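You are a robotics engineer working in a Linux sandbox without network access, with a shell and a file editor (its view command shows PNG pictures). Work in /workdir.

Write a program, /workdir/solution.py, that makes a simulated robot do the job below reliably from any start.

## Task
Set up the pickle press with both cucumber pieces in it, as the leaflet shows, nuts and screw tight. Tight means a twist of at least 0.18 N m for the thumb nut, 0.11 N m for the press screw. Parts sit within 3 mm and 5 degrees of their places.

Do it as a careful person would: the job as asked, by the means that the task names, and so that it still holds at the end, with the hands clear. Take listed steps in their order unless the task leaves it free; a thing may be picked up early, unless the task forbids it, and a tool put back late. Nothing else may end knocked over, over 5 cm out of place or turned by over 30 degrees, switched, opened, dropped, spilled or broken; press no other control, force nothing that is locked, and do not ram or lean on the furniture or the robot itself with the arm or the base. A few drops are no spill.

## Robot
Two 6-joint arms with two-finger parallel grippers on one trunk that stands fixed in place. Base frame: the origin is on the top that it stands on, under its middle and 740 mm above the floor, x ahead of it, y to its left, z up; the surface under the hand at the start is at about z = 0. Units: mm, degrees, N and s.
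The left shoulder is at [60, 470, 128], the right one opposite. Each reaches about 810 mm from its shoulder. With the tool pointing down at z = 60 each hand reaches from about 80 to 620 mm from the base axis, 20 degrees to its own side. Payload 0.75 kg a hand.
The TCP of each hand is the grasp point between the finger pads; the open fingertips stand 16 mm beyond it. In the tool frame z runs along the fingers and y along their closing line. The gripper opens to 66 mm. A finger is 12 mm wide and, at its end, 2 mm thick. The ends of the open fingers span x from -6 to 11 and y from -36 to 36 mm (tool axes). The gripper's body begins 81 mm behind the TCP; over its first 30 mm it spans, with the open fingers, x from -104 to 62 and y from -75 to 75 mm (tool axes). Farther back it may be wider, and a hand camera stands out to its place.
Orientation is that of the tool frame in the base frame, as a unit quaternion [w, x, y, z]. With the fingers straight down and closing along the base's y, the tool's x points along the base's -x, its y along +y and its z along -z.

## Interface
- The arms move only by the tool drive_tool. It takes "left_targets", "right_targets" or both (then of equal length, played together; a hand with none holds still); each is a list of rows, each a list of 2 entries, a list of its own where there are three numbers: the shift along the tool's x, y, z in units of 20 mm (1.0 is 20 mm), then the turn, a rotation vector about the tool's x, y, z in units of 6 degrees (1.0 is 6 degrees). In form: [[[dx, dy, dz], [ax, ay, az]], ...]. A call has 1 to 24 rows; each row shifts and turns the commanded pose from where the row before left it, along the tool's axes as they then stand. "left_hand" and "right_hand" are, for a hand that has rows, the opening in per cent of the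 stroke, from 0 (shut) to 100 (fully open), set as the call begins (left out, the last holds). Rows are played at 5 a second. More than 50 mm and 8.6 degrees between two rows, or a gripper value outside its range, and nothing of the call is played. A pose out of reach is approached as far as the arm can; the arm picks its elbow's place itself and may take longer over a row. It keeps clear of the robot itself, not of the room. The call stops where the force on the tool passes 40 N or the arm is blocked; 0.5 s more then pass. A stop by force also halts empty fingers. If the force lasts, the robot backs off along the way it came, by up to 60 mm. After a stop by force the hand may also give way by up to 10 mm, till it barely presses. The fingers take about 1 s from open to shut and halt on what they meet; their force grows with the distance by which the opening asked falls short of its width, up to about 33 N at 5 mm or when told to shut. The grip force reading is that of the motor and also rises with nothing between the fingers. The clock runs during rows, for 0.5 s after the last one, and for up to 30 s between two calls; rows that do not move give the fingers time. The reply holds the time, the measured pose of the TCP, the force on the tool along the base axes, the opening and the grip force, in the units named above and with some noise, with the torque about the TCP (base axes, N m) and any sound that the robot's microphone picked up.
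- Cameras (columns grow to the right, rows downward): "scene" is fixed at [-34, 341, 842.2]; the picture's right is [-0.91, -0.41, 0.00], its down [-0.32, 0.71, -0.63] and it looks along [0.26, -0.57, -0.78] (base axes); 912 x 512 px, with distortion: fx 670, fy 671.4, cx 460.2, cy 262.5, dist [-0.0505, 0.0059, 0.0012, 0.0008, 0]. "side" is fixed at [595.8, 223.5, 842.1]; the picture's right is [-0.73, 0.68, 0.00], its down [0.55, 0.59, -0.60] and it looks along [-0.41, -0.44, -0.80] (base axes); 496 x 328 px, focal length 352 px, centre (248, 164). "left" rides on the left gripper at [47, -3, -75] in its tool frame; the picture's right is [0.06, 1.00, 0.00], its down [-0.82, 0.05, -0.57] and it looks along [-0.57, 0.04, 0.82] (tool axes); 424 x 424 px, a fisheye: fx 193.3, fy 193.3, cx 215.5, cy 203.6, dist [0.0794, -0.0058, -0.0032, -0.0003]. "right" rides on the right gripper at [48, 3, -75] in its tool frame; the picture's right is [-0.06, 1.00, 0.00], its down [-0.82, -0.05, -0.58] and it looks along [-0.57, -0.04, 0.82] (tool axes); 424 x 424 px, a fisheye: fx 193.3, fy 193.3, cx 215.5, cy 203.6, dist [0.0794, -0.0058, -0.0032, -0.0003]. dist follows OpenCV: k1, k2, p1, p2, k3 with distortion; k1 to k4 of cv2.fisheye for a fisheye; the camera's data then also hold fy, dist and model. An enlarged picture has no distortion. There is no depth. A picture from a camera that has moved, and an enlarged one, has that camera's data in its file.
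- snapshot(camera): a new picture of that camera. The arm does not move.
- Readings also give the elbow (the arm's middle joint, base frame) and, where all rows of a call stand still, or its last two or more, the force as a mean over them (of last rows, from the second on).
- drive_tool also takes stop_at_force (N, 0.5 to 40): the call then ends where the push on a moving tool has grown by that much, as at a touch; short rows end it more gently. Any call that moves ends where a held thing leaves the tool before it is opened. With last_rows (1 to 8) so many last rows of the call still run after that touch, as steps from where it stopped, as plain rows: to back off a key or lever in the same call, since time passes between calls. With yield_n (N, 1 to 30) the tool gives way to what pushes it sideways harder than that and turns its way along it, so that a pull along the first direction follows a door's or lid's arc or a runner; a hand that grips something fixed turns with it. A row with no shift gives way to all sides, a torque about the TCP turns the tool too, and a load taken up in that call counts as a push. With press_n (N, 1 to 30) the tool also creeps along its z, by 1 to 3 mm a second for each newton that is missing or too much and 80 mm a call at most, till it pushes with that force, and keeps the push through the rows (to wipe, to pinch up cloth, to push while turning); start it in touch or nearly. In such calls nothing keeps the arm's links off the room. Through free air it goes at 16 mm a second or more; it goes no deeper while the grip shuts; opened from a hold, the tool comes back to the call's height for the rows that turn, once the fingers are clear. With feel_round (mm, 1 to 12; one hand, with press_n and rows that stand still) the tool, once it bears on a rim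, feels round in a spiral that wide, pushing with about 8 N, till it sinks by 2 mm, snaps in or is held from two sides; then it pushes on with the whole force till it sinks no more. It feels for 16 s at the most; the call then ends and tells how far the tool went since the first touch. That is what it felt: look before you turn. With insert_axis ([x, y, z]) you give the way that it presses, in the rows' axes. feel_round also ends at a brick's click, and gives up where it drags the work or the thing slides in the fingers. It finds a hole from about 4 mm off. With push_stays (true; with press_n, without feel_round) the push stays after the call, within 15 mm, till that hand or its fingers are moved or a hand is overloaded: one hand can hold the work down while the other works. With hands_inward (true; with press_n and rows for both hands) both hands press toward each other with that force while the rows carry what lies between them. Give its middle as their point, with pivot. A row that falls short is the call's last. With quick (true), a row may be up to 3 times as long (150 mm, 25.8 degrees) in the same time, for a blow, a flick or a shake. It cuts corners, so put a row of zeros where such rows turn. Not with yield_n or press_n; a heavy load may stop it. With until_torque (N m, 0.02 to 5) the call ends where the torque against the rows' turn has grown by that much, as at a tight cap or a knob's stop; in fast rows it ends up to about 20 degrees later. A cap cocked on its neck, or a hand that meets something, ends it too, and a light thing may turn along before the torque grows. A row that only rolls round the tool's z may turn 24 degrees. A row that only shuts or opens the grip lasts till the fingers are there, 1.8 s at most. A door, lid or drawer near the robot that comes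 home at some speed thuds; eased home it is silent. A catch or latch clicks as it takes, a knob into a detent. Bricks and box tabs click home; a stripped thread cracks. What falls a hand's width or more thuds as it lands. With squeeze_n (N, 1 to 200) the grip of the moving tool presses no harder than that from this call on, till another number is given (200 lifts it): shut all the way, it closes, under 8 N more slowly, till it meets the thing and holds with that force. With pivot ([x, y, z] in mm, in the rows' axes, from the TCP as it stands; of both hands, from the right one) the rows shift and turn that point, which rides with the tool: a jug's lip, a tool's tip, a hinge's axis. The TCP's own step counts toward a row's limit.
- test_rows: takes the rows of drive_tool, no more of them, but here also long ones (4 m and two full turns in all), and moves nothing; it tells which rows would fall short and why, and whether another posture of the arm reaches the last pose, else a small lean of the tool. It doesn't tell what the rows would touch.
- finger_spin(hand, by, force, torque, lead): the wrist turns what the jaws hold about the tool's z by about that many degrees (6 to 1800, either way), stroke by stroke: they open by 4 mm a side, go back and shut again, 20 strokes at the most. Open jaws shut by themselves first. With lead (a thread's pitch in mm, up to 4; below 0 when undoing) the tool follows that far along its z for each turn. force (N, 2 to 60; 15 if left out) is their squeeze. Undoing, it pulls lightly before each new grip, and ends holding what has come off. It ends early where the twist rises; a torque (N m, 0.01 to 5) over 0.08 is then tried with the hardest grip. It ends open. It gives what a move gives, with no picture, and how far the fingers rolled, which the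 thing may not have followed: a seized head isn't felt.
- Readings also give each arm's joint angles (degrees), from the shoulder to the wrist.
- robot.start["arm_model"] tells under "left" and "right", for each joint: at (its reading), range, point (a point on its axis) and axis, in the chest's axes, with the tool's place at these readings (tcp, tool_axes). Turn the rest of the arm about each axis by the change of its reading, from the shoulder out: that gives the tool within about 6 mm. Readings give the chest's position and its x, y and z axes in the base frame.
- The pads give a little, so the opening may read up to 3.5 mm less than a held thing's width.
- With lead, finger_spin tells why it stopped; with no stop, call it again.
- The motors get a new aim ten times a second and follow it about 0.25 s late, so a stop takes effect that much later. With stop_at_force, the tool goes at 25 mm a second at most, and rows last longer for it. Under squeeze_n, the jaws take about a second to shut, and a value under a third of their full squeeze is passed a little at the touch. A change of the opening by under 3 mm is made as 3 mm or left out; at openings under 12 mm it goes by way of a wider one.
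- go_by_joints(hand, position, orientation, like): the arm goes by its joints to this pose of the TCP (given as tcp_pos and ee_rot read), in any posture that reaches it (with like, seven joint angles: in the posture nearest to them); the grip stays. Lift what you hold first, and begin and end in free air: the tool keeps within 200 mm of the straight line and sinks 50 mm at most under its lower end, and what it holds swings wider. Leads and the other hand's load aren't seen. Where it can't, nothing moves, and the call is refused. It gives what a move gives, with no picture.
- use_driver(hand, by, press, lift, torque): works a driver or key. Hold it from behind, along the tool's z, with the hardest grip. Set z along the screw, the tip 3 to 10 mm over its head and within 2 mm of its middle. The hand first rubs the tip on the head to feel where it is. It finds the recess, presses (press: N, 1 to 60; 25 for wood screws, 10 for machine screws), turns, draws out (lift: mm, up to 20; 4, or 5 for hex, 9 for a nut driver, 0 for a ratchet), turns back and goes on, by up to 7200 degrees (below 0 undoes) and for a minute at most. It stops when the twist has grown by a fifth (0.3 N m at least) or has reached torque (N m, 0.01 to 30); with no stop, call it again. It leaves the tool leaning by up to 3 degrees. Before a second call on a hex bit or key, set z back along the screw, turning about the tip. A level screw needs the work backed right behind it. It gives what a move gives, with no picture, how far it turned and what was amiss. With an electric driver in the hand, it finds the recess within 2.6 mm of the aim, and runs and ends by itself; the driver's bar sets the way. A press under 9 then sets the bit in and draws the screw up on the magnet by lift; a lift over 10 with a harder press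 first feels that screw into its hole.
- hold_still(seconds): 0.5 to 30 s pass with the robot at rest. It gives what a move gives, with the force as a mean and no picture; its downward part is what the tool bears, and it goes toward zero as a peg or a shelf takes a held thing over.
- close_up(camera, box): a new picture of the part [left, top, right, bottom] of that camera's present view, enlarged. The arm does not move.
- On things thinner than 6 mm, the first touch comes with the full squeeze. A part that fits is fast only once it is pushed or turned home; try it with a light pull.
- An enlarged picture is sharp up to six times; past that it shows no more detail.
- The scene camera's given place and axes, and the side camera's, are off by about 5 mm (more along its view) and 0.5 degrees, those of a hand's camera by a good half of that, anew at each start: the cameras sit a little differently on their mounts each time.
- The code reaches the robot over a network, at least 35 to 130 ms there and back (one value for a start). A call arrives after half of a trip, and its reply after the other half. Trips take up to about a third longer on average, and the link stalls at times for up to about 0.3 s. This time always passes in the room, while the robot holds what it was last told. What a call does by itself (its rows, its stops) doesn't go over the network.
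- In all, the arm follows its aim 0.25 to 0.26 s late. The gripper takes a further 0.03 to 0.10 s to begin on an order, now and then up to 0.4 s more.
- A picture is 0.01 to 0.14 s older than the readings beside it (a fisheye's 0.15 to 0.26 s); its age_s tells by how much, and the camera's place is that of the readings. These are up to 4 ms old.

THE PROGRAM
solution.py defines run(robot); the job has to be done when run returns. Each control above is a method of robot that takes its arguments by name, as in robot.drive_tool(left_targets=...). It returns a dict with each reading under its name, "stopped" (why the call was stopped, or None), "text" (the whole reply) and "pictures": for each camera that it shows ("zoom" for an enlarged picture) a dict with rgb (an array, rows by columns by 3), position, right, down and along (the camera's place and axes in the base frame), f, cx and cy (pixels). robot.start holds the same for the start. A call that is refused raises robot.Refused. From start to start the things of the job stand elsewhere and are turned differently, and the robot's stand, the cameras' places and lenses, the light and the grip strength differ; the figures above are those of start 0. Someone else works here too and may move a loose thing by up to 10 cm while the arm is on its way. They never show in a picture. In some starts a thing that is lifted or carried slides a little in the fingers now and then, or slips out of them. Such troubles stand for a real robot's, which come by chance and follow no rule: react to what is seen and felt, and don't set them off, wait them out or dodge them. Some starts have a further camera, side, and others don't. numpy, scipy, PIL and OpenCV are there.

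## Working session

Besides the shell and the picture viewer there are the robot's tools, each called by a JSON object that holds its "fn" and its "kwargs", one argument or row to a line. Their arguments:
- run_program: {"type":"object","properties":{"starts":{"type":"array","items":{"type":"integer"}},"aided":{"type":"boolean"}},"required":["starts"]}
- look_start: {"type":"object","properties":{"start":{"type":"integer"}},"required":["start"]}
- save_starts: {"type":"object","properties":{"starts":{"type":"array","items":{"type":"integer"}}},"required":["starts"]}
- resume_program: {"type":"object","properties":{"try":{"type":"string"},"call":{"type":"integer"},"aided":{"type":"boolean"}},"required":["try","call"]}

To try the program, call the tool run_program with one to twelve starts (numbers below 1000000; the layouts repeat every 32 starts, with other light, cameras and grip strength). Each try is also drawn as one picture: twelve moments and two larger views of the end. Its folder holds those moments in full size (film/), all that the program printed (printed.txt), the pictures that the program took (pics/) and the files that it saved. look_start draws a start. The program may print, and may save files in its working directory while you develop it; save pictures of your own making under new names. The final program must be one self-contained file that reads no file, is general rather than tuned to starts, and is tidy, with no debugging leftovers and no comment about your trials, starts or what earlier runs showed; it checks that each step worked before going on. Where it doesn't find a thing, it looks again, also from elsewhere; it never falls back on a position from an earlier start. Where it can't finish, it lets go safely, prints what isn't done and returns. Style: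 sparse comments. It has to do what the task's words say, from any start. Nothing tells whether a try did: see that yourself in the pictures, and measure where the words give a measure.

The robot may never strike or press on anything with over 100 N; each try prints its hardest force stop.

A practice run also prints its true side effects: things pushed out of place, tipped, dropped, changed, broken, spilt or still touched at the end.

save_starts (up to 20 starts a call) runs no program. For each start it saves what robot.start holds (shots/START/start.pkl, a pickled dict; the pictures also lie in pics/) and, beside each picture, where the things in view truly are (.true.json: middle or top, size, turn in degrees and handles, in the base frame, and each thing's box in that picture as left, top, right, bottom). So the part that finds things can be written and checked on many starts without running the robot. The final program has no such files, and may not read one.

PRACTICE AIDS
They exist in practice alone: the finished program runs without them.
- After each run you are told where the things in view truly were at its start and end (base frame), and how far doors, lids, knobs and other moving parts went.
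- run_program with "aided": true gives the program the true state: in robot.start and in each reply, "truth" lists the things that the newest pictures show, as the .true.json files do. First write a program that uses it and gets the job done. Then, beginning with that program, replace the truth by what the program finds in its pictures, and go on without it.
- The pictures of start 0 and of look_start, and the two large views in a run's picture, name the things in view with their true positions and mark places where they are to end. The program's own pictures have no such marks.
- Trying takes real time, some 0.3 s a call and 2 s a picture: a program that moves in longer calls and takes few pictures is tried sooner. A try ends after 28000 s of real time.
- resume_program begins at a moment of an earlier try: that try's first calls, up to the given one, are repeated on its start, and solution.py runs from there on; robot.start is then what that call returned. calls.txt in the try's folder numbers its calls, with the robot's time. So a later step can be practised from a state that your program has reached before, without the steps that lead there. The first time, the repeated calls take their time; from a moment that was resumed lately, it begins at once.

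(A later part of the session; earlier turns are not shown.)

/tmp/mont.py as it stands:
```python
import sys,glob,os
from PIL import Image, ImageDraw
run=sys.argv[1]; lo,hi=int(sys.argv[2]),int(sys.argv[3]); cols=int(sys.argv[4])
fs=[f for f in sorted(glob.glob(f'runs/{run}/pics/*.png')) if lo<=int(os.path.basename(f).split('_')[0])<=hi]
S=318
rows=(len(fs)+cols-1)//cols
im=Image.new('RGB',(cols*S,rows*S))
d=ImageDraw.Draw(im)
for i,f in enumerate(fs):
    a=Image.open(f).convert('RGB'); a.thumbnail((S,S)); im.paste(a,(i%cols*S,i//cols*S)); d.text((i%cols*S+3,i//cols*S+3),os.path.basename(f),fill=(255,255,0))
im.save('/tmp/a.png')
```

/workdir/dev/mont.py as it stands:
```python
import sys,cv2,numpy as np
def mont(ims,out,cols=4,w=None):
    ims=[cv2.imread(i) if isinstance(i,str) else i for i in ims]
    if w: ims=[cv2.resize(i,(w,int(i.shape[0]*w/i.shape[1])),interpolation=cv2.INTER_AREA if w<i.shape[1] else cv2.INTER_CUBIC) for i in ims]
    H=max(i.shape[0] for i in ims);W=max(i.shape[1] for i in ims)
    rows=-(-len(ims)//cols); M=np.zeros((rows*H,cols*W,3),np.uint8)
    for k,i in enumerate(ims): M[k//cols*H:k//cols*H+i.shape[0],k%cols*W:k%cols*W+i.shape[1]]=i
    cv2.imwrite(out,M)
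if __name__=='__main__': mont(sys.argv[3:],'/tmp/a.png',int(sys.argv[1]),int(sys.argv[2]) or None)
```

```bash
cd /workdir; sed -n 1600,2095p solution.py
```

```text
        return False

    def move_frame(self, change):
        for thing in [self.room.frame] + self.placed:
            thing.T = change @ thing.T

    def follow(self, views, mark, guess, support, seen=0):
        """Refits a part of the press; where it fits well, all that is built goes along."""
        before = mark.T
        sure = self.refit(views, mark, [(guess, FOLLOW, 6)]) and mark.support > support and mark.seen > seen
        change, mark.T = mark.T @ inv(before), before
        if sure:
            self.move_frame(change)
        return sure

    def follow_frame(self, views):
        """Takes the frame, and a guide on it, as this hand sees them; tells whether the frame is where it was."""
        sure = self.follow(views, self.room.frame, self.room.frame.T, 0.68, 20)
        if self.guide:
            self.follow(views, self.guide, self.guide.T, 0.45)
        return sure

    def find_frame(self, arm):
        """Looks for the frame from above, with a free hand: by its edges near its last place, then by its colour."""
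        frame, arm = self.room.frame, self.other(arm) if arm.held else arm
        self.use(arm)
        for yaw, sway in ((0, 0), (65, 16), (-65, -16), (-20, 20), (20, -20)):
            T = arm.vantage(frame.p, 280, yaw, sway)
            if T is not None:
                arm.travel(T, OPEN, still=4)
                view = arm.look()
                guesses = [scan(view, frame, self.room.without(frame), 120, 4, range(-48, 49, 4))]
                guesses += [nearest(halves(t.T), frame.T) for t in find("frame", [view], (), around(frame.p, 330), count=2)]
                if any(self.follow([view], frame, guess, 0.68, 90) for guess in guesses):
                    return
        raise Failed("the press frame was not found again")

    def hover(self, arm, grip, place, height, aside):
        """Holds the part over its place on the frame, and measures both."""
        frame, thing = self.room.frame, arm.held
        for again in (False, True):
            self.carry(arm, grip, frame.T @ place, height, aside)
            wide, close = self.inspect(arm, grip)
            if self.follow_frame([wide] + ([arm.magnify(wide, apply(frame.T @ place, thing.skin()))] if aside else [])) or again:
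                break
            self.find_frame(arm)
            self.use(arm)
        if thing.kind == "screw":
            self.witness(arm, close)

    def build_in(self, arm, grip, place, height, entry, tolerance, near=3.0, aside=0.0):
        """Takes the held part down to its place on the frame, lifting it to look anew where it catches."""
        thing, planned = arm.held, self.room.frame.T @ place @ grip.G
        for ahead, across in TRIALS:
            self.hover(arm, grip, place, height, aside)
            goal = self.room.frame.T @ place
            changed = (np.abs(between(planned, goal @ arm.grasp)) > (12, 12, 12, 5, 5, 8)).any()
            if changed and awkwardness(arm, goal @ arm.grasp, arm.width, self.room.all(thing.kind)) == np.inf:
                break
            offset = apply(turn(z=heading(-arm.T[:3, 0])), (ahead, across, 0))
            left = self.lower(arm, pose(offset) @ goal, entry, tolerance)
            if not self.holds(arm, grip):
                self.lose(arm)
            if left < near:
                return
        self.put_down(arm, grip)
        raise Retry

    def look_back(self, arm, thing):
        """Views of a part that has been set down; the frame is measured along with it."""
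        arm.go(arm.within_reach(shift(z=20) @ arm.T), opening=OPEN, still=4)
        views = self.close_look(arm, thing)
        if not self.follow_frame(views[:1]):
            self.find_frame(arm)
        return views

    def check(self, arm, thing, place, sigma=SEATED):
        """Tells how far off its place on the frame a part has come to lie; if far, the frame itself may have moved."""
        frame, views = self.room.frame, self.look_back(arm, thing)
        seen = self.refit(views, thing, [(frame.T @ place, sigma, 8), (thing.T, ASKEW, 12)])
        if not seen or apart(frame.T @ place, thing.T) > ASTRAY:
            self.find_frame(arm)
            views = self.close_look(arm, Thing(thing.kind, frame.T @ place))
            if not (self.refit(views, thing, [(frame.T @ place, sigma, 8), (thing.T, ASKEW, 12)]) or seen):
                self.search(thing, arm)
        return between(frame.T @ place, thing.T)

    def set_aside(self, arm, grip, goal):
        thing = arm.held
        self.carry(arm, grip, goal, 25)
        self.refresh(arm.look(), [thing])
        self.lower(arm, goal, 2, ROUGH)
        self.let_go(arm, grip.width)
        thing.T = goal

    def put_down(self, arm, grip):
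        """Sets the held part on a free spot of the table."""
        thing, spots = arm.held, []
        for cost, spot in free_spots(self.room, thing):
            cost += awkwardness(arm, spot @ arm.grasp, grip.opening, [thing])
            spots += [(cost, spot)] * int(cost < np.inf)
            if len(spots) > 30:
                break
        if not spots:
            raise Failed(f"there is no room to put the {thing.kind} down")
        self.set_aside(arm, grip, min(spots, key=lambda s: s[0])[1])

    def advance(self, thing, goals, put):
        """One move of a part; tells whether put, which sets it down on a goal and checks it, is content."""
        move = plan(self.arms, self.room, thing, goals)
        if move.cost == np.inf:
            self.drag(thing)
            return False
        self.pick(move.arm, thing, move.grip)
        if not move.final:
            self.set_aside(move.arm, move.grip, move.goal)
        return move.final and put(move.arm, move.grip, inv(self.room.frame.T) @ move.goal)

    def bring(self, thing, goals, put, arrived=lambda thing: False):
        for _ in range(16):
            with contextlib.suppress(Retry):
                if arrived(thing) or self.advance(thing, goals(), put):
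                    self.placed.append(thing)
                    return
        raise Failed(f"the {thing.kind} could not be put in its place")


# ---------------------------------------------------------------- turning threads

SWEEP, ROLL_STIFFNESS = 162.0, 0.19
TIGHT, LASTING = 0.32, 0.265  # twists as read, with the wrist's friction in them
PAD = vec(1.5, 0, 11)  # off the tool's axis, toward the pads' middle, or they squeeze a round part out
ON_THREAD = vec(3, 3, 1.5, 0.3, 0.3, 0.1)

# The pads' height when the part is home and its growth with the part's, the fingers' opening,
# the part's width over its flats, its pitch, its height when home, and how the arm bears down to keep the frame put.
Thread = namedtuple("Thread", "level rise opening width pitch home press")
THREADS = {"nut": Thread(NUT_END + 10.5, 0.6, 44, 25.9, 1.25, NUT_END, 0.7),
           "screw": Thread(SCREW_END, 0.9, 58, 39.4, 4.0, SCREW_END, 1.8)}


class Turner(Handler):
    """Runs a nut or screw down its thread, stroke by stroke."""

    def height(self, thing):
        """How far the part has still to go down."""
        return thing.p[2] - self.room.frame.p[2] - THREADS[thing.kind].home

    def axle(self, arm, thing, roll):
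        """The hand's pose on the part, as upright as the arm can reach."""
        thread = THREADS[thing.kind]
        middle = vec(*thing.p[:2], self.room.frame.p[2] + thread.level + thread.rise * max(self.height(thing), -2))
        for lean in range(0, 16, 2):
            T = flat(*middle, heading(middle - arm.shoulder)) @ turn(y=-lean) @ DOWN @ shift(z=-PAD[2])
            if arm.reaches(shift(z=4) @ T, 2):
                break
        return T @ turn(z=roll - arm.rig.solve(T)[5]) @ shift(-PAD[0])

    @staticmethod
    def seated(arm, thing):
        return -0.9 < arm.width - THREADS[thing.kind].width < 6

    def sight(self, arm, thing):
        """Finds the part on its thread; where it has moved, the frame has gone with it."""
        view, before = arm.look(), flat(*thing.p, 0)
        scanned = scan(view, Thing(thing.kind, before), (), 18, 1.5)
        seen = self.refit([view], thing, [(before, ON_THREAD, 4), (scanned, ON_THREAD, 3)])
        self.move_frame(shift(*(thing.p - before[:3, 3])[:2]))
        return seen

    def regrip(self, arm, thing, roll, squeeze, pull=(0, 0, 0)):
        """Opens, rolls the hand back, looks where the part is and takes it again."""
        opening, loose = THREADS[thing.kind].opening, vec(4, 4, 3.5, 4, 4, 9)
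        if not arm.aim_known or (np.abs(arm.miss(self.axle(arm, thing, arm.q[5]), PAD)[0]) > loose).any():
            arm.fingers(opening)
            arm.regain_aim()
            arm.settle(self.axle(arm, thing, arm.q[5]), loose, 3, PAD)
        arm.drive(arm.resting_rows() + [STILL] + arm.rolling_rows(roll - arm.aim[5]) + [STILL], opening)
        if not self.sight(arm, thing):
            return False
        arm.settle(self.axle(arm, thing, arm.q[5]), vec(1.5, 1.5, 2.5, 2, 2, 9), 4, PAD)
        arm.drive(arm.resting_rows() + [STILL] * 3, 0, squeeze_n=squeeze)
        return arm.drive(arm.resting_rows(THREADS[thing.kind].press, pull) + [STILL]) and self.seated(arm, thing)

    def homeward(self):
        """A pull that keeps the strokes from walking the loose frame away."""
        drift = (self.room.frame.p - self.room.home) * (1, 1, 0)
        return -unit(drift) * np.interp(norm(drift), (0, 9.5), (0, 2.7))

    def stroke(self, arm, thing):
        """One sweep of the wrist, slower near the end of the thread; tells whether it met resistance."""
        begin, pitch = arm.q[5], THREADS[thing.kind].pitch
        free = arm.drive(arm.rolling_rows(SWEEP - arm.aim[5], 14 if self.height(thing) < pitch + 1 else 23.5), until_torque=0.12)
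        thing.T = shift(z=pitch * (begin - arm.q[5]) / 360) @ thing.T
        return not free

    def tighten(self, arm, thing):
        """Turns on by small steps until the wrist feels the twist; where a weak grip slips round, a lasting one will do."""
        felt, slack = [0.0], arm.aim[5] - arm.q[5]
        while arm.aim[5] < 53 and arm.drive(arm.rolling_rows((1.5 * TIGHT - felt[-1]) / ROLL_STIFFNESS)):
            if not self.seated(arm, thing):
                break
            felt.append(max(0, arm.twist + ROLL_STIFFNESS * (arm.aim[5] - arm.q[5] - slack)) / 2)
            if felt[-1] > TIGHT:
                return True
        return np.convolve(felt, np.ones(5) / 5).max() > LASTING

    def straddle(self, arm, thing):
        """Brings the open fingers down beside a part, if it shows from above to sit on its thread."""
        self.use(arm)
        arm.travel(arm.within_reach(self.axle(arm, thing, -SWEEP) @ shift(z=-HOVER)), OPEN, still=4)
        seen, sure = self.sight(arm, thing), self.follow_frame([arm.look()])
        off = np.abs(apply(inv(self.room.frame.T), thing.p)[:2]) - (POST_X * (thing.kind == "nut"), 0)
        return seen and not (sure and norm(off) > ASTRAY) and arm.go(self.axle(arm, thing, -SWEEP), pace=15)

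    def screw_down(self, arm, thing):
        """Turns the part until it is tight; tells whether it came to that."""
        for count in range(10 * self.straddle(arm, thing)):
            if not any(self.regrip(arm, thing, -SWEEP, 12, self.homeward()) for _ in range(2)):
                break
            resisted = self.stroke(arm, thing)
            if not self.seated(arm, thing):
                break
            if resisted or count == 9:
                return any(self.regrip(arm, thing, 0, 200) for _ in range(2)) and self.tighten(arm, thing)
        return False

    def ease(self, arm, thing):
        """Undoes a tight part by half a turn, the first bit with the hardest grip."""
        thread, thing.T = THREADS[thing.kind], shift(z=-self.height(thing)) @ thing.T
        for squeeze, by in ((200, 30), (12, SWEEP)) * self.straddle(arm, thing):
            if any(self.regrip(arm, thing, 0, squeeze) for _ in range(2)):
                arm.drive(arm.rolling_rows(-by, 14))
                thing.T = shift(z=thread.pitch * by / 360) @ thing.T
        self.let_go(arm, thread.width + 2, 18)

    def fasten(self, arm, thing, place):
        """Lets go of a part at the start of its thread and runs it home; tells whether it stayed on the thread."""
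        tight = False
        for tries in itertools.count():
            self.let_go(arm, 0, 20)
            place = shift(z=thing.p[2] - (self.room.frame.T @ place)[2, 3]) @ place
            if norm(self.check(arm, thing, place, ON_THREAD)[:2]) > ASTRAY or self.height(thing) < -14:
                return False
            if tight and self.height(thing) < 4:
                return True
            if tries == 8:
                raise Failed(f"the {thing.kind} does not get tight")
            arm = self.nearer(thing)
            tight = self.screw_down(arm, thing)


# ---------------------------------------------------------------- the leaflet's steps

BED_Z, LID_Z = DISH_FLOOR + CUCUMBER_R, DISH_FLOOR + 2 * CUCUMBER_R
BEDDED, ROLLED = vec(8, 8, 0.1, 0.1, 0.1, 4), vec(8, 8, 3, 4, 4, 8)


class Job(Turner):
    def one(self, kind):
        return self.room.all(kind)[0]

    def built(self, kind):
        return [t for t in self.placed if t.kind == kind]

    def easiest(self, T, poses, opening, skip):
        """Of poses (cost, pose in the frame T), the easiest one and the arm for it, which is given the room."""
        cost, arm, G = min(((cost + awkwardness(arm, T @ G, opening, skip), arm, G)
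                            for arm in self.arms for cost, G in poses), key=lambda o: o[0])
        if cost == np.inf:
            raise Failed(f"no hand can get at the {skip[0].kind}")
        self.use(arm)
        return arm, G

    def seat_dish(self):
        dish = self.one("dish")

        def put(arm, grip, place):
            self.build_in(arm, grip, place, 25, SEAT_TOP - SEAT_Z, FAIR * (0.9, 0.9, 1, 1, 1, 0.6), 8)
            self.let_go(arm, grip.width, 18)
            off = self.check(arm, dish, place)
            return norm(off[:2]) < 2.8 and off[2] < 3 and norm(off[3:]) < 2.5

        self.bring(dish, lambda: halves(self.room.frame.T @ shift(z=SEAT_Z)), put)

    def in_dish(self, piece):
        x, y, z = apply(inv(self.one("dish").T), piece.p)
        return abs(x) < 20 and abs(y) < 30 and z < BED_Z + 5

    def side(self, piece):
        return np.copysign(1, apply(inv(self.one("dish").T), piece.p)[1])

    def lies_flat(self, arm, piece):
        """Tells whether a piece lies on the dish's floor; that is tried first, or its image in the wall may mislead."""
        side, views = self.side(piece), self.look_back(arm, piece)
        before, dish = piece.T, self.one("dish").T
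        beds = [(dish @ shift(0, y * side, BED_Z) @ turn(y=90), BEDDED, 8) for y in (22, 12, 2)]
        if not (self.refit(views, piece, beds) and piece.support > 0.62):
            sunk = shift(z=dish[2, 3] + BED_Z - before[2, 3]) @ before
            if not self.refit(views, piece, [(sunk, ROLLED, 8), (before, ASKEW, 12)]):
                self.search(piece, arm)
        return self.in_dish(piece)

    def make_room(self, piece):
        """Closed fingers roll a piece from the middle of the dish to its wall, or they would dig into it with the next."""
        dish = self.one("dish")
        for _ in range(4):
            (x, y, _), side = apply(inv(dish.T), piece.p), self.side(piece)
            if abs(y) > 14:
                return
            poses = [(cost, pinch(x, y - 22 * side, DISH_FLOOR + 18, flip, lean)) for flip in (0, 180) for lean, cost in LEANS]
            arm, G = self.easiest(dish.T, poses, 0, [piece, dish])
            arm.travel(arm.within_reach(dish.T @ shift(z=HOVER) @ G), OPEN, still=4)
            self.follow_frame([arm.look()])
            arm.go(dish.T @ shift(z=38) @ G, opening=0, still=5)
            arm.settle(dish.T @ shift(z=35) @ G, FAIR * 1.6)
            arm.go(dish.T @ G, dish.T @ shift(y=27 * side - y) @ G, pace=6, learn=False)
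            arm.lift(HOVER, learn=False)
            piece.T = pose(dish.T[:3, 1] * (22 * side - y)) @ piece.T
            self.lies_flat(arm, piece)
        raise Failed("the first cucumber piece leaves no room for the second")

    def load_cucumbers(self):
        dish, pieces = self.one("dish"), self.room.all("cucumber")

        def goals():
            sides = [-self.side(t) for t in self.built("cucumber")] or [-1, 1]
            return [dish.T @ shift(0, 17 * s, BED_Z + 4) @ turn(x=s * roll) @ turn(z=flip) @ turn(y=90)
                    for s in sides for roll in (10, 24, 38) for flip in (0, 180)]

        def put(arm, grip, place):
            piece = arm.held
            self.build_in(arm, grip, place, 62, 46, FAIR * 1.6, 14)
            y = apply(inv(dish.T), piece.p)[1]
            arm.go(pose(dish.T[:3, 1] * (np.copysign(21, y) - y)) @ arm.T, learn=False)
            self.let_go(arm, grip.width, 5)
            well = self.lies_flat(arm, piece)
            self.placed = [t for t in self.placed if t not in pieces or self.lies_flat(arm, t)]
            return well

        for piece in pieces * 2:
            if piece not in self.placed:
                for first in self.built("cucumber"):
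                    self.make_room(first)
                self.bring(piece, goals, put, self.in_dish)
        if len(self.built("cucumber")) < len(pieces):
            raise Failed("the cucumber pieces do not stay in the dish")

    def lay_lid(self):
        dish, lid = self.one("dish"), self.one("lid")
        self.guide = dish

        def put(arm, grip, place):
            self.build_in(arm, grip, place, 35, 17, FAIR, 6, 25)
            arm.settle(shift(*between(lid.T, self.room.frame.T @ place)[:2]) @ arm.T, FINE)
            self.let_go(arm, grip.width)
            off = self.check(arm, lid, place)
            return norm(off[:2]) < 2.2 and off[2] < 4 and norm(off[3:]) < 5

        self.bring(lid, lambda: halves(dish.T @ shift(z=LID_Z)), put)

    def fit_yoke(self):
        yoke, self.guide = self.one("yoke"), None

        def put(arm, grip, place):
            self.build_in(arm, grip, place, 55, STUD_TOP - SHOULDER_Z, FINE * (1.2, 1.2, 1, 0.7, 0.7, 0.17), 12)
            self.let_go(arm, grip.width)
            off = self.check(arm, yoke, place)
            return norm(off[:2]) < 3 and off[2] < 3 and norm(off[3:]) < 3

        self.bring(yoke, lambda: halves(self.room.frame.T @ shift(z=SHOULDER_Z)), put)

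    def tighten_nuts(self):
        frame = self.room.frame
        for nut in self.room.all("nut"):
            def goals():
                sides = [-np.copysign(1, apply(inv(frame.T), t.p)[0]) for t in self.built("nut")] or [-1, 1]
                return [frame.T @ flat(POST_X * s, 0, NUT_START, yaw) for s in sides for yaw in range(0, 360, 45)]

            def put(arm, grip, place):
                self.build_in(arm, grip, place, 30, STUD_TOP - NUT_START, FINE * 1.2, 4.5, 20)
                return self.fasten(arm, nut, place)

            self.bring(nut, goals, put)

    def tighten_screw(self):
        screw, yoke = self.one("screw"), self.one("yoke")
        self.guide = yoke

        def put(arm, grip, place):
            self.build_in(arm, grip, place, 20, 4.5, FINE * (1.2, 1.2, 1, 2, 2, 2), 2.5)
            return self.fasten(arm, screw, place)

        self.bring(screw, lambda: [yoke.T @ flat(0, 0, SCREW_START - SHOULDER_Z, yaw) for yaw in range(0, 360, 15)], put)

    def lid_astray(self, arm):
        """How far the lid lies from the middle of the dish or of the frame, whichever is more."""
        frame, dish, lid = self.room.frame, self.one("dish"), self.one("lid")
        self.use(arm)
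        for yaw in (0, 60, -60, 0):
            T = arm.vantage(lid.p, 170, yaw)
            if T is not None:
                arm.travel(T, OPEN, still=4)
                views = self.close_look(arm, dish)
                if not self.follow_frame(views[:1]):
                    self.find_frame(arm)
                elif self.refit(views, dish, [(dish.T, SEATED, 4)]):
                    spots = (0, 0), (2, 2), (2, -2), (-2, 2), (-2, -2)
                    if self.refit(views, lid, [(dish.T @ shift(x, y, LID_Z), SEATED, 3) for x, y in spots]):
                        return max(apart(lid.T, dish.T), apart(lid.T, frame.T))
        raise Failed("the lid could not be seen under the yoke")

    def draw_lid(self):
        """The fingertips, astride the yoke, bear on the lid and draw it to the middle."""
        dish, lid = self.one("dish"), self.one("lid")
        poses = [(cost, pinch(x, 0, 8, flip, lean)) for x in (-42, -34, 34, 42) for flip in (0, 180) for lean, cost in LEANS]
        arm, G = self.easiest(lid.T, poses, 54, [lid])
        arm.travel(arm.within_reach(lid.T @ shift(z=HOVER + 15) @ G), 54, still=4)
        self.follow_frame([arm.look()])
        T, way = lid.T @ G, ((dish.p + self.room.frame.p) / 2 - lid.p) * (1, 1, 0)
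        arm.go(shift(z=8) @ T, pace=15)
        arm.settle(shift(z=4) @ T, FAIR)
        arm.slide(T, way)
        arm.lift(HOVER + 15, pace=15, learn=False)
        lid.T = pose(way) @ lid.T

    def centre_lid(self):
        """The lid may have rolled aside on the cucumbers; then the screw is eased to set it right."""
        screw, self.guide = self.one("screw"), None
        arm = self.nearer(screw)
        for tries in itertools.count():
            if self.lid_astray(arm) < 1.9 + 0.25 * tries:
                return
            if tries == 3:
                raise Failed("the lid stays off the middle")
            self.ease(arm, screw)
            with contextlib.suppress(Failed):
                for _ in range(4):
                    if self.lid_astray(arm) < 1.5:
                        break
                    self.draw_lid()
            if not self.fasten(arm, screw, inv(self.room.frame.T) @ screw.T):
                raise Failed("the screw has come off its thread")

    def slide_back(self):
        """The strokes may have walked the press away; then a hand takes it by the yoke and slides it home."""
        yoke = self.one("yoke")
        for tries in itertools.count():
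            way = pose((self.room.home - self.room.frame.p) * (1, 1, 0))
            if norm(way[:2, 3]) < 30:
                return
            if tries == 3:
                raise Failed("the press stays out of its place")
            arm, G = self.easiest(yoke.T, [(grip.cost, grip.G) for grip in grips_of(yoke)], 56, [yoke])
            arm.travel(arm.within_reach(yoke.T @ G @ shift(z=-HOVER - 15)), OPEN, still=4)
            self.follow_frame([arm.look()])
            if arm.go(yoke.T @ G, pace=15, opening=56):
                arm.settle(yoke.T @ G, ROUGH, 3)
                arm.fingers(0, squeeze_n=200)
                arm.go(way @ arm.T, pace=6, learn=False)
                self.move_frame(way)
            self.let_go(arm, 0, 20)
            self.look_back(arm, yoke)

    def clear_hands(self):
        for arm in self.arms:
            self.park(arm)

    def abandon(self):
        """Puts down what a hand still holds and takes the hands away."""
        for arm in self.arms:
            try:
                if arm.held:
                    self.put_down(arm, arm.grip)
                arm.held = None
                arm.fingers(OPEN)
                arm.go(arm.within_reach(arm.T @ shift(z=-30)), learn=False)
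                self.park(arm)
            except (Failed, Retry, self.robot.Refused) as error:
                print(f"The {arm.name} hand could not be taken away: {error}.")


def run(robot):
    job = Job(robot)
    steps = [("find the parts", job.survey), ("seat the dish", job.seat_dish), ("lay in the cucumbers", job.load_cucumbers),
             ("lay on the lid", job.lay_lid), ("fit the yoke", job.fit_yoke), ("tighten the nuts", job.tighten_nuts),
             ("tighten the press screw", job.tighten_screw), ("centre the lid", job.centre_lid),
             ("slide the press home", job.slide_back), ("take the hands away", job.clear_hands)]
    for done, (_, step) in enumerate(steps):
        try:
            step()
        except Exception as error:
            print(f"Stopped: {error}. Not done: {', '.join(name for name, _ in steps[done:])}.")
            job.abandon()
            return
    print("The pickle press is set up.")
```

```bash
cd /workdir; cat > /tmp/seq.py <<'E'
import sys,re
for run in sys.argv[1:]:
    L=[l.split() for l in open(f'runs/{run}/calls.txt')]
    out=[]
    for l in L:
        if len(l)<4: continue
        if l[3] in('go_by_joints',): out.append(f"{l[0]}@{l[1]}")
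    print(run,len(L),'go_by_joints at',' '.join(out))
E
python3 /tmp/seq.py $(cd runs; ls -d 072_*); head -5 runs/072_start216/calls.txt; ls runs/072_start216/pics | grep png | wc -l; ls runs/072_start216/film
```

```text
072_start216 511 go_by_joints at 1@0.8 3@4.0 104@217.0 315@550.0 404@694.6 487@820.1
072_start217 441 go_by_joints at 1@0.8 3@3.6 246@425.6 333@566.4 418@697.7
072_start218 491 go_by_joints at 1@0.8 3@3.0 274@482.3 364@629.5 470@797.0
072_start219 488 go_by_joints at 1@0.8 3@3.7 242@432.9 354@606.5 466@789.5
072_start220 457 go_by_joints at 1@0.8 3@4.2 255@469.3 337@605.8 434@766.6
072_start221 430 go_by_joints at 1@0.8 3@3.0 252@435.2 338@574.2 411@694.1
072_start222 446 go_by_joints at 1@0.8 3@3.6 265@459.9 348@596.4 424@717.7
072_start223 432 go_by_joints at 1@0.8 3@3.6 237@414.9 330@567.6 414@715.5
072_start224 474 go_by_joints at 1@0.8 3@3.0 259@447.9 364@609.4 453@767.6
072_start225 455 go_by_joints at 1@0.8 3@3.3 253@470.1 358@648.1 432@775.5
072_start226 495 go_by_joints at 1@0.8 3@4.0 268@474.0 352@613.1 475@806.8
072_start227 579 go_by_joints at 1@0.9 3@4.2 283@529.7 416@745.5 484@855.4 554@953.6
1 0.8 s go_by_joints
2 3.2 s drive_tool
3 4.0 s go_by_joints
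4 7.2 s drive_tool
5 10.2 s drive_tool
128
00_0s.png
01_26s.png
02_66s.png
03_92s.png
04_142s.png
05_193s.png
06_279s.png
07_347s.png
08_431s.png
09_535s.png
10_735s.png
11_843s.png
```

```bash
cd /workdir; ls runs/072_start216/pics | grep png | tr '\n' ' '
```

```text
000_left.png 000_right.png 000_scene.png 000_side.png 007_right.png 010_right.png 012_right.png 015_right.png 017_right.png 020_right.png 022_right.png 026_right.png 029_right.png 031_right.png 035_left.png 038_left.png 040_left.png 043_left.png 045_left.png 048_left.png 051_left.png 055_left.png 058_left.png 060_left.png 065_left.png 066_zoom.png 076_left.png 077_zoom.png 092_left.png 093_zoom.png 103_left.png 104_zoom.png 107_left.png 108_zoom.png 116_left.png 117_zoom.png 121_right.png 130_left.png 131_zoom.png 136_left.png 145_right.png 146_zoom.png 158_right.png 159_zoom.png 168_right.png 169_zoom.png 171_right.png 172_zoom.png 184_right.png 185_zoom.png 195_right.png 196_zoom.png 198_right.png 199_zoom.png 202_right.png 203_zoom.png 211_right.png 212_zoom.png 213_zoom.png 234_right.png 235_zoom.png 237_right.png 238_zoom.png 245_right.png 246_zoom.png 256_right.png 257_zoom.png 262_right.png 263_zoom.png 266_right.png 267_zoom.png 274_right.png 275_zoom.png 276_zoom.png 289_right.png 290_zoom.png 293_right.png 294_right.png 301_right.png 311_right.png 321_right.png 327_right.png 334_right.png 340_right.png 349_right.png 357_right.png 373_right.png 374_zoom.png 376_right.png 378_right.png 379_zoom.png 385_right.png 386_zoom.png 387_zoom.png 396_right.png 397_zoom.png 400_right.png 401_right.png 404_right.png 409_right.png 416_right.png 423_right.png 429_right.png 436_right.png 442_right.png 451_right.png 469_right.png 470_zoom.png 473_right.png 474_zoom.png 482_right.png 483_zoom.png 485_left.png 486_zoom.png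 495_right.png 496_zoom.png 499_right.png 500_right.png 503_right.png 510_right.png 516_right.png 522_right.png 528_right.png 537_right.png 554_right.png 555_zoom.png 557_right.png 558_zoom.png 
```

```bash
cd /workdir; sed -n 85,135p runs/072_start216/calls.txt | tr '\n' ';'; python3 /tmp/mont.py 072_start216 60 185 6
```

```text
85 180.5 s drive_tool;86 180.5 s snapshot;87 180.6 s close_up;88 181.9 s drive_tool;89 183.1 s drive_tool;90 184.4 s drive_tool;91 185.8 s drive_tool;92 187.2 s drive_tool;93 193.0 s drive_tool;94 193.1 s snapshot;95 193.1 s close_up;96 199.4 s drive_tool;97 200.3 s drive_tool;98 203.2 s drive_tool;99 203.2 s snapshot;100 207.9 s drive_tool;101 209.1 s drive_tool;102 214.7 s drive_tool;103 216.2 s drive_tool;104 217.0 s go_by_joints;105 220.0 s drive_tool;106 220.0 s snapshot;107 220.1 s close_up;108 223.1 s drive_tool;109 230.2 s drive_tool;110 235.0 s drive_tool;111 235.0 s snapshot;112 236.6 s drive_tool;113 237.8 s drive_tool;114 239.1 s drive_tool;115 240.3 s drive_tool;116 241.8 s drive_tool;117 251.3 s drive_tool;118 256.6 s drive_tool;119 256.7 s snapshot;120 256.7 s close_up;121 258.0 s drive_tool;122 259.2 s drive_tool;123 260.3 s drive_tool;124 261.5 s drive_tool;125 262.9 s drive_tool;126 264.0 s drive_tool;127 265.2 s drive_tool;128 266.4 s drive_tool;129 267.9 s drive_tool;130 273.4 s drive_tool;131 273.4 s snapshot;132 273.5 s close_up;133 275.1 s drive_tool;134 276.7 s drive_tool;135 279.3 s drive_tool;
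```

View /tmp/a.png

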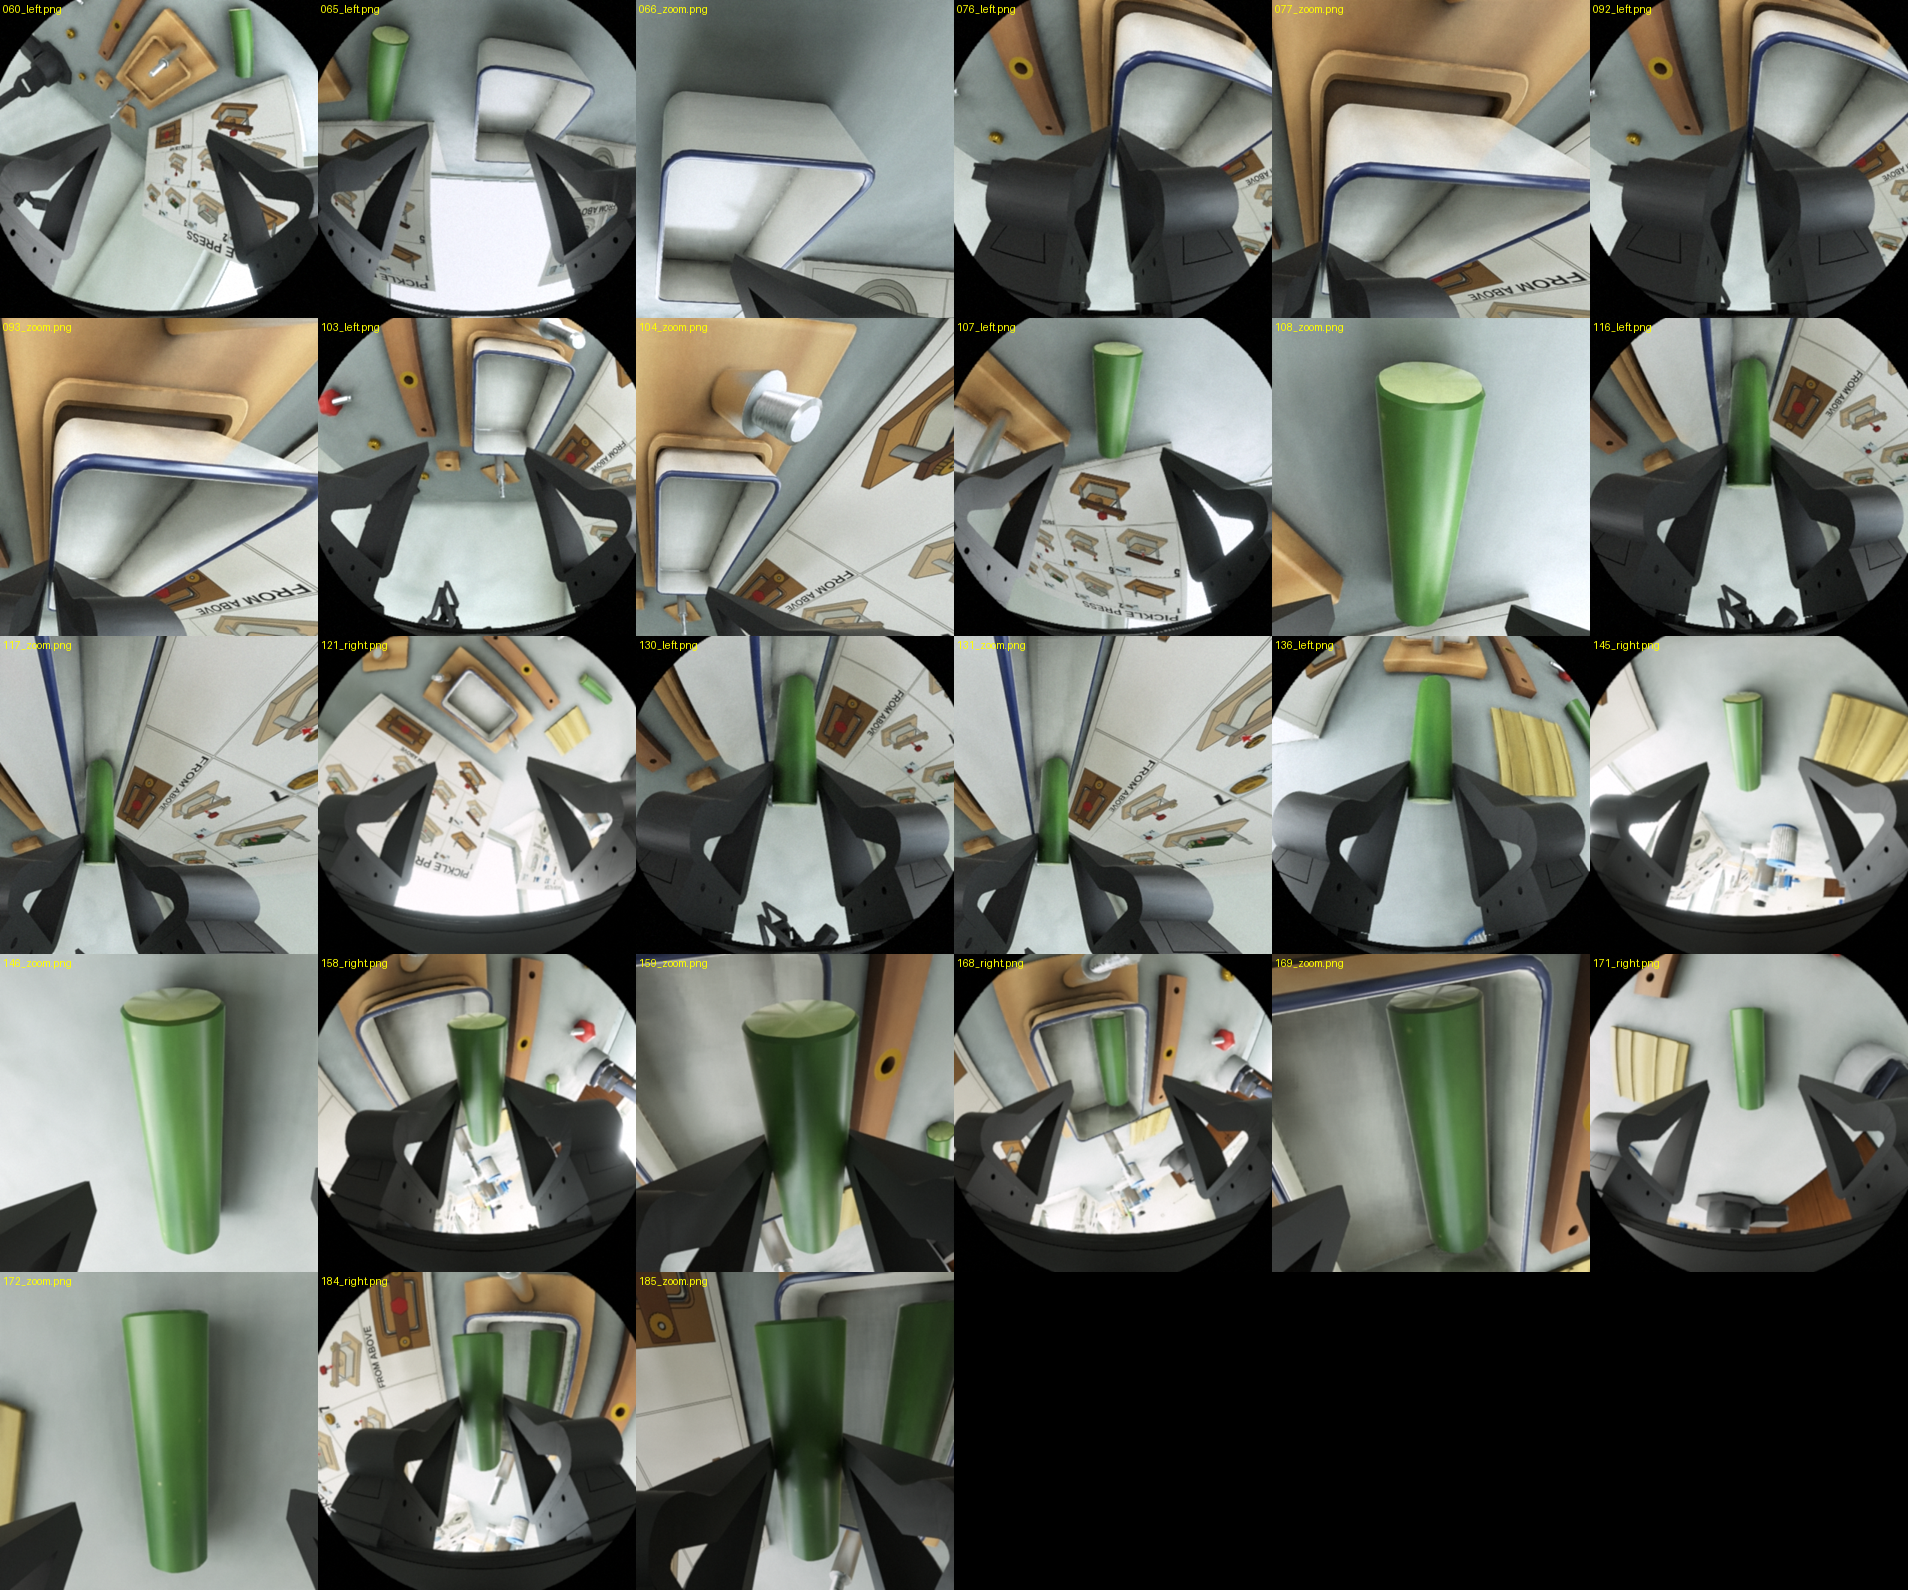

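```bash
cd /workdir; cp solution.py /tmp/solution_final_072.py; cat dev/build.py; cat dev/hooks.py; cat dev/sum.sh; ls dev src
```

```text
import glob,sys
s=''.join(open(f).read() for f in sorted(glob.glob('/workdir/src/*.py')))
if len(sys.argv)<2 or sys.argv[1]!='final':
    s+='\n\nDEV = %r\nexec(compile(open("/workdir/dev/hooks.py").read(), "hooks", "exec"))\n'%(sys.argv[1:],)
compile(s,'solution.py','exec'); open('/workdir/solution.py','w').write(s); print(len(s.splitlines()),'lines')
# development only: logging, recording, checkpoints
import pickle, sys, time, traceback, copyreg, types
np.set_printoptions(precision=2,suppress=True,linewidth=200)
_log=open('log.txt','w'); _T=[0.0]; _TR=[]
def log(*a): print(f'[{_T[0]:6.1f}]',*a,file=_log,flush=True)
class Tape:
    def __init__(s,robot): s.r=robot; s.start=robot.start; s.Refused=robot.Refused; s.n=0; s.f=open('tape.pkl','wb'); s.put('start',{},robot.start)
    def put(s,name,k,r):
        r=dict(r); r['pictures']={c:dict(p,rgb=cv2.imencode('.png',np.asarray(p['rgb']))[1]) for c,p in (r.get('pictures') or {}).items()}
        pickle.dump((name,k,r),s.f); s.f.flush()
    def __getattr__(s,name):
        if name.startswith('__'): raise AttributeError(name)
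        def call(**k):
            try: r=getattr(s.r,name)(**k)
            except s.Refused as e: log('REFUSED',name,e); s.put(name,k,dict(refused=str(e))); raise
            s.n+=1; _T[0]=r.get('time',_T[0]) or _T[0]; s.put(name,k,r)
            if r.get('truth'): _TR[:]=r['truth'] if isinstance(r['truth'],list) else r['truth']['things']
            if r.get('stopped'): log('STOPPED',name,r['stopped'])
            odd=[l for l in r['text'].splitlines() if not l.startswith(('left_','right_','chest','time','hardest press','stops so far','stopped in','left joints allow','right joints allow'))]
            if odd and name not in('snapshot','close_up'): log('  >',name,s.n,'|',' / '.join(odd))
            return r
        return call
Arm.force=property(lambda s:vec(*s.reply[s.name+'_force']))
_fr=open('friction.txt','w')
_play=Arm.play
def play(s,legs,*a,**k):
    q0=s.q; r=_play(s,legs,*a,**k)
    print(s.name,int(k.get('learn',True) and r and s.aim_known),int(bool(s.held)),*np.r_[q0,legs[-1][-1],s.aim,s.q,s.way,s.force].round(3),file=_fr,flush=True)
    return r
Arm.play=play
_settle=Arm.settle
def settle(s,T,tol,*a,**k):
    tip=k.get('tip',vec(0,0,16)); e=s.miss(T,tip)[0]; n=s.robot.n; r=_settle(s,T,tol,*a,**k)
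    if s.robot.n>n: log('  settle',e[:3],'->',s.miss(T,tip)[0],s.robot.n-n,r)
    return r
Arm.settle=settle
def wrap(cls,name,say):
    f=getattr(cls,name) if cls else globals()[name]
    def g(*a,**k):
        try: r=f(*a,**k)
        except Exception as e: log('!!',name,type(e).__name__,e,traceback.extract_tb(e.__traceback__)[-1].lineno); raise
        m=say(r,*a,**k)
        if m is not None: log(m)
        return r
    if cls: setattr(cls,name,staticmethod(g) if isinstance(cls.__dict__.get(name),staticmethod) else g)
    else: globals()[name]=g
def _p(t): return f"{t.kind} {t.p} h{heading(t.T[:3,2 if t.kind in('cucumber','screw') else 0]):.1f} t{tilt(t.T):.1f} s{t.support:.2f}/{t.seen}"+_tr(t)
def _tr(t):
    c=[x for x in _TR if t.kind in x['name'] and (t.kind!='screw' or 'stand' not in x['name'])]
    if not c: return ''
    x=min(c,key=lambda x:norm(x['centre']-t.p)); return f" TRUE {x['centre']} {x.get('yaw')} {x.get('tilt','')}"
wrap(None,'plan',lambda m,arms,room,t,*a:f'PLAN {t.kind} {t.p} {m.arm.name} final={m.final} cost {m.cost:.1f} lean {180-tilt(t.T@m.grip.G):.0f} G {m.grip.G[:3,3]} goal {m.goal[:3,3]} tilt {tilt(t.T):.0f}>{tilt(m.goal):.0f}' if m.arm else 'PLAN none')
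wrap(Handler,'drag',lambda r,s,t:f'  DRAG #{s.robot.n} {_p(t)}')
wrap(Handler,'refit',lambda r,s,v,t,*a,**k:f'  refit #{s.robot.n} {r} {_p(t)}')
wrap(Handler,'spot',lambda r,s,t,*a:f'  spot #{s.robot.n} {r} {_p(t)}')
wrap(Handler,'pick',lambda r,s,arm,t,g:f'  picked #{s.robot.n} w {arm.width} off {between(inv(g.G),inv(arm.grasp))}')
wrap(Handler,'inspect',lambda r,s,arm,g:f'  inspect #{s.robot.n} w {arm.width} off {between(inv(g.G),inv(arm.grasp))} {_p(arm.held)}')
wrap(Handler,'lower',lambda r,s,arm,goal,*a,**k:f'  lower #{s.robot.n} {between(goal,arm.held.T)} F {arm.force}')
wrap(Job,'lies_flat',lambda r,s,arm,t:f'  lies_flat #{s.robot.n} {r} {apply(inv(s.one("dish").T),t.p)}')
wrap(Job,'lid_astray',lambda r,s,arm:f'  ASTRAY #{s.robot.n} {r:.2f} dish {apply(inv(s.room.frame.T),s.one("dish").p)} lid {apply(inv(s.room.frame.T),s.one("lid").p)} yaw {(between(s.room.frame.T,s.one("lid").T)[5]+90)%180-90:.1f}')
_dip=Arm.dip
def dip(s,T,tip):
    if sys._getframe(1).f_code.co_name=='slide': log('    dip from',apply(s.T,tip),'to',apply(T,tip),'F',s.force)
    return _dip(s,T,tip)
Arm.dip=dip
wrap(Arm,'slide',lambda r,s,T,way:f'  SLIDE #{s.robot.n} {s.name} way {way} at {apply(s.T,(0,0,16))} F {s.force} lean {180-tilt(T):.0f}')
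wrap(Handler,'check',lambda r,s,*a,**k:f'  check #{s.robot.n} {r}')
def checkpoint(job,name):
    pickle.dump({a.name:a.rig.x for a in job.arms},open('rigs.pkl','wb'))
    parts=job.room.parts; job.arms[0].drive([STILL])
    st=dict(parts=[dict(vars(t)) for t in parts],placed=[parts.index(t) for t in job.placed],n=job.robot.n,
        arms=[{k:(dict(vars(v)) if k=='rig' else parts.index(v) if k=='held' and v else v) for k,v in vars(a).items() if k not in('robot','room','grip')} for a in job.arms])
    pickle.dump(st,open(f'ck_{name}.pkl','wb')); log('== checkpoint',name,'call',job.robot.n)
def restore(robot,path):
    st=pickle.load(open(path,'rb')); _T[0]=robot.start['time']; new=lambda c,d:(lambda o:(vars(o).update(d),o)[1])(c.__new__(c))
    job=Job.__new__(Job); job.robot=robot; job.room=room=Room(); job.views=[]; job.guide=None; room.parts=[new(Thing,dict(d,solids=SOLIDS[d['kind']])) for d in st['parts']]; room.frame=room.all('frame')[0]; room.home=room.frame.p.copy()
    job.placed=[room.parts[i] for i in st['placed']]; job.arms=[]; robot.n=st['n']
    for d in st['arms']:
        a=new(Arm,dict(d,failures=[])); a.rig=new(Rig,d['rig']); a.robot=robot; a.room=room; job.arms.append(a)
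        if a.held is not None: a.held=room.parts[a.held]
    pickle.dump({a.name:a.rig.x for a in job.arms},open('rigs.pkl','wb')); open('base.txt','w').write(f'{DEV[1]} {robot.n}')
    return job
wrap(Arm,'sink',lambda r,s,T,tip=vec(0,0,16),*a:f'  sink {r} {s.miss(T,tip)[0][:3]} F {s.force}')
wrap(Handler,'witness',lambda r,s,arm,v:f'  witness #{s.robot.n} off {between(inv(arm.grip.G),inv(arm.grasp))} {_p(arm.held)}')
wrap(Turner,'tighten',lambda r,s,arm,t:f'  TIGHTEN #{arm.robot.n} {r} q5 {arm.q[5]:.0f} M {arm.twist} lag {arm.aim[5]-arm.q[5]:.2f} w {arm.width}')
wrap(Turner,'stroke',lambda r,s,arm,t:f'  stroke {r} {arm.T[:3,3]} q5 {arm.q[5]:.0f} M {arm.twist} w {arm.width} F {arm.force}')
wrap(Turner,'straddle',lambda r,s,arm,t:f'  STRADDLE #{s.robot.n} {r} {t.kind} {apply(inv(s.room.frame.T),t.p)} frame s{s.room.frame.support:.2f}/{s.room.frame.seen}')
wrap(Handler,'find_frame',lambda r,s,arm:f'  FIND_FRAME #{s.robot.n} {_p(s.room.frame)}')
exec(compile(open('/workdir/dev/trial.py').read(),'trial','exec'))
#!/bin/bash
# irregular events of a batch
for r in /workdir/runs/$1_*; do echo "== $(basename $r) $(grep TIGHTEN $r/log.txt | awk '{for(i=1;i<=NF;i++) if($i=="M") printf "%s ",$(i+1)}')"; grep -E "!!|left the tool|force on|blocked|REFUSED|FIND_FRAME|DRAG|leant|PLAN none|spot #" $r/log.txt | cut -c1-130; done
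dev:
__pycache__
ba0.py
brief.sh
build.py
calls.py
core.py
drift.py
ed.py
hooks.py
jumps.py
lib0.py
lidfit.py
lidoff.py
lidoff0.py
lidtrace.py
mont.py
moves.py
nutviews.pkl
offs.py
plantest.py
routetest.py
show.py
strokes.py
sub.py
sum.sh
tidy.py
trial.py
truth.py
vis0.py
x.py

src:
10_geom.py
20_parts.py
30_fit.py
40_find.py
50_arm.py
60_survey.py
70_plan.py
80_handle.py
85_thread.py
90_steps.py
```

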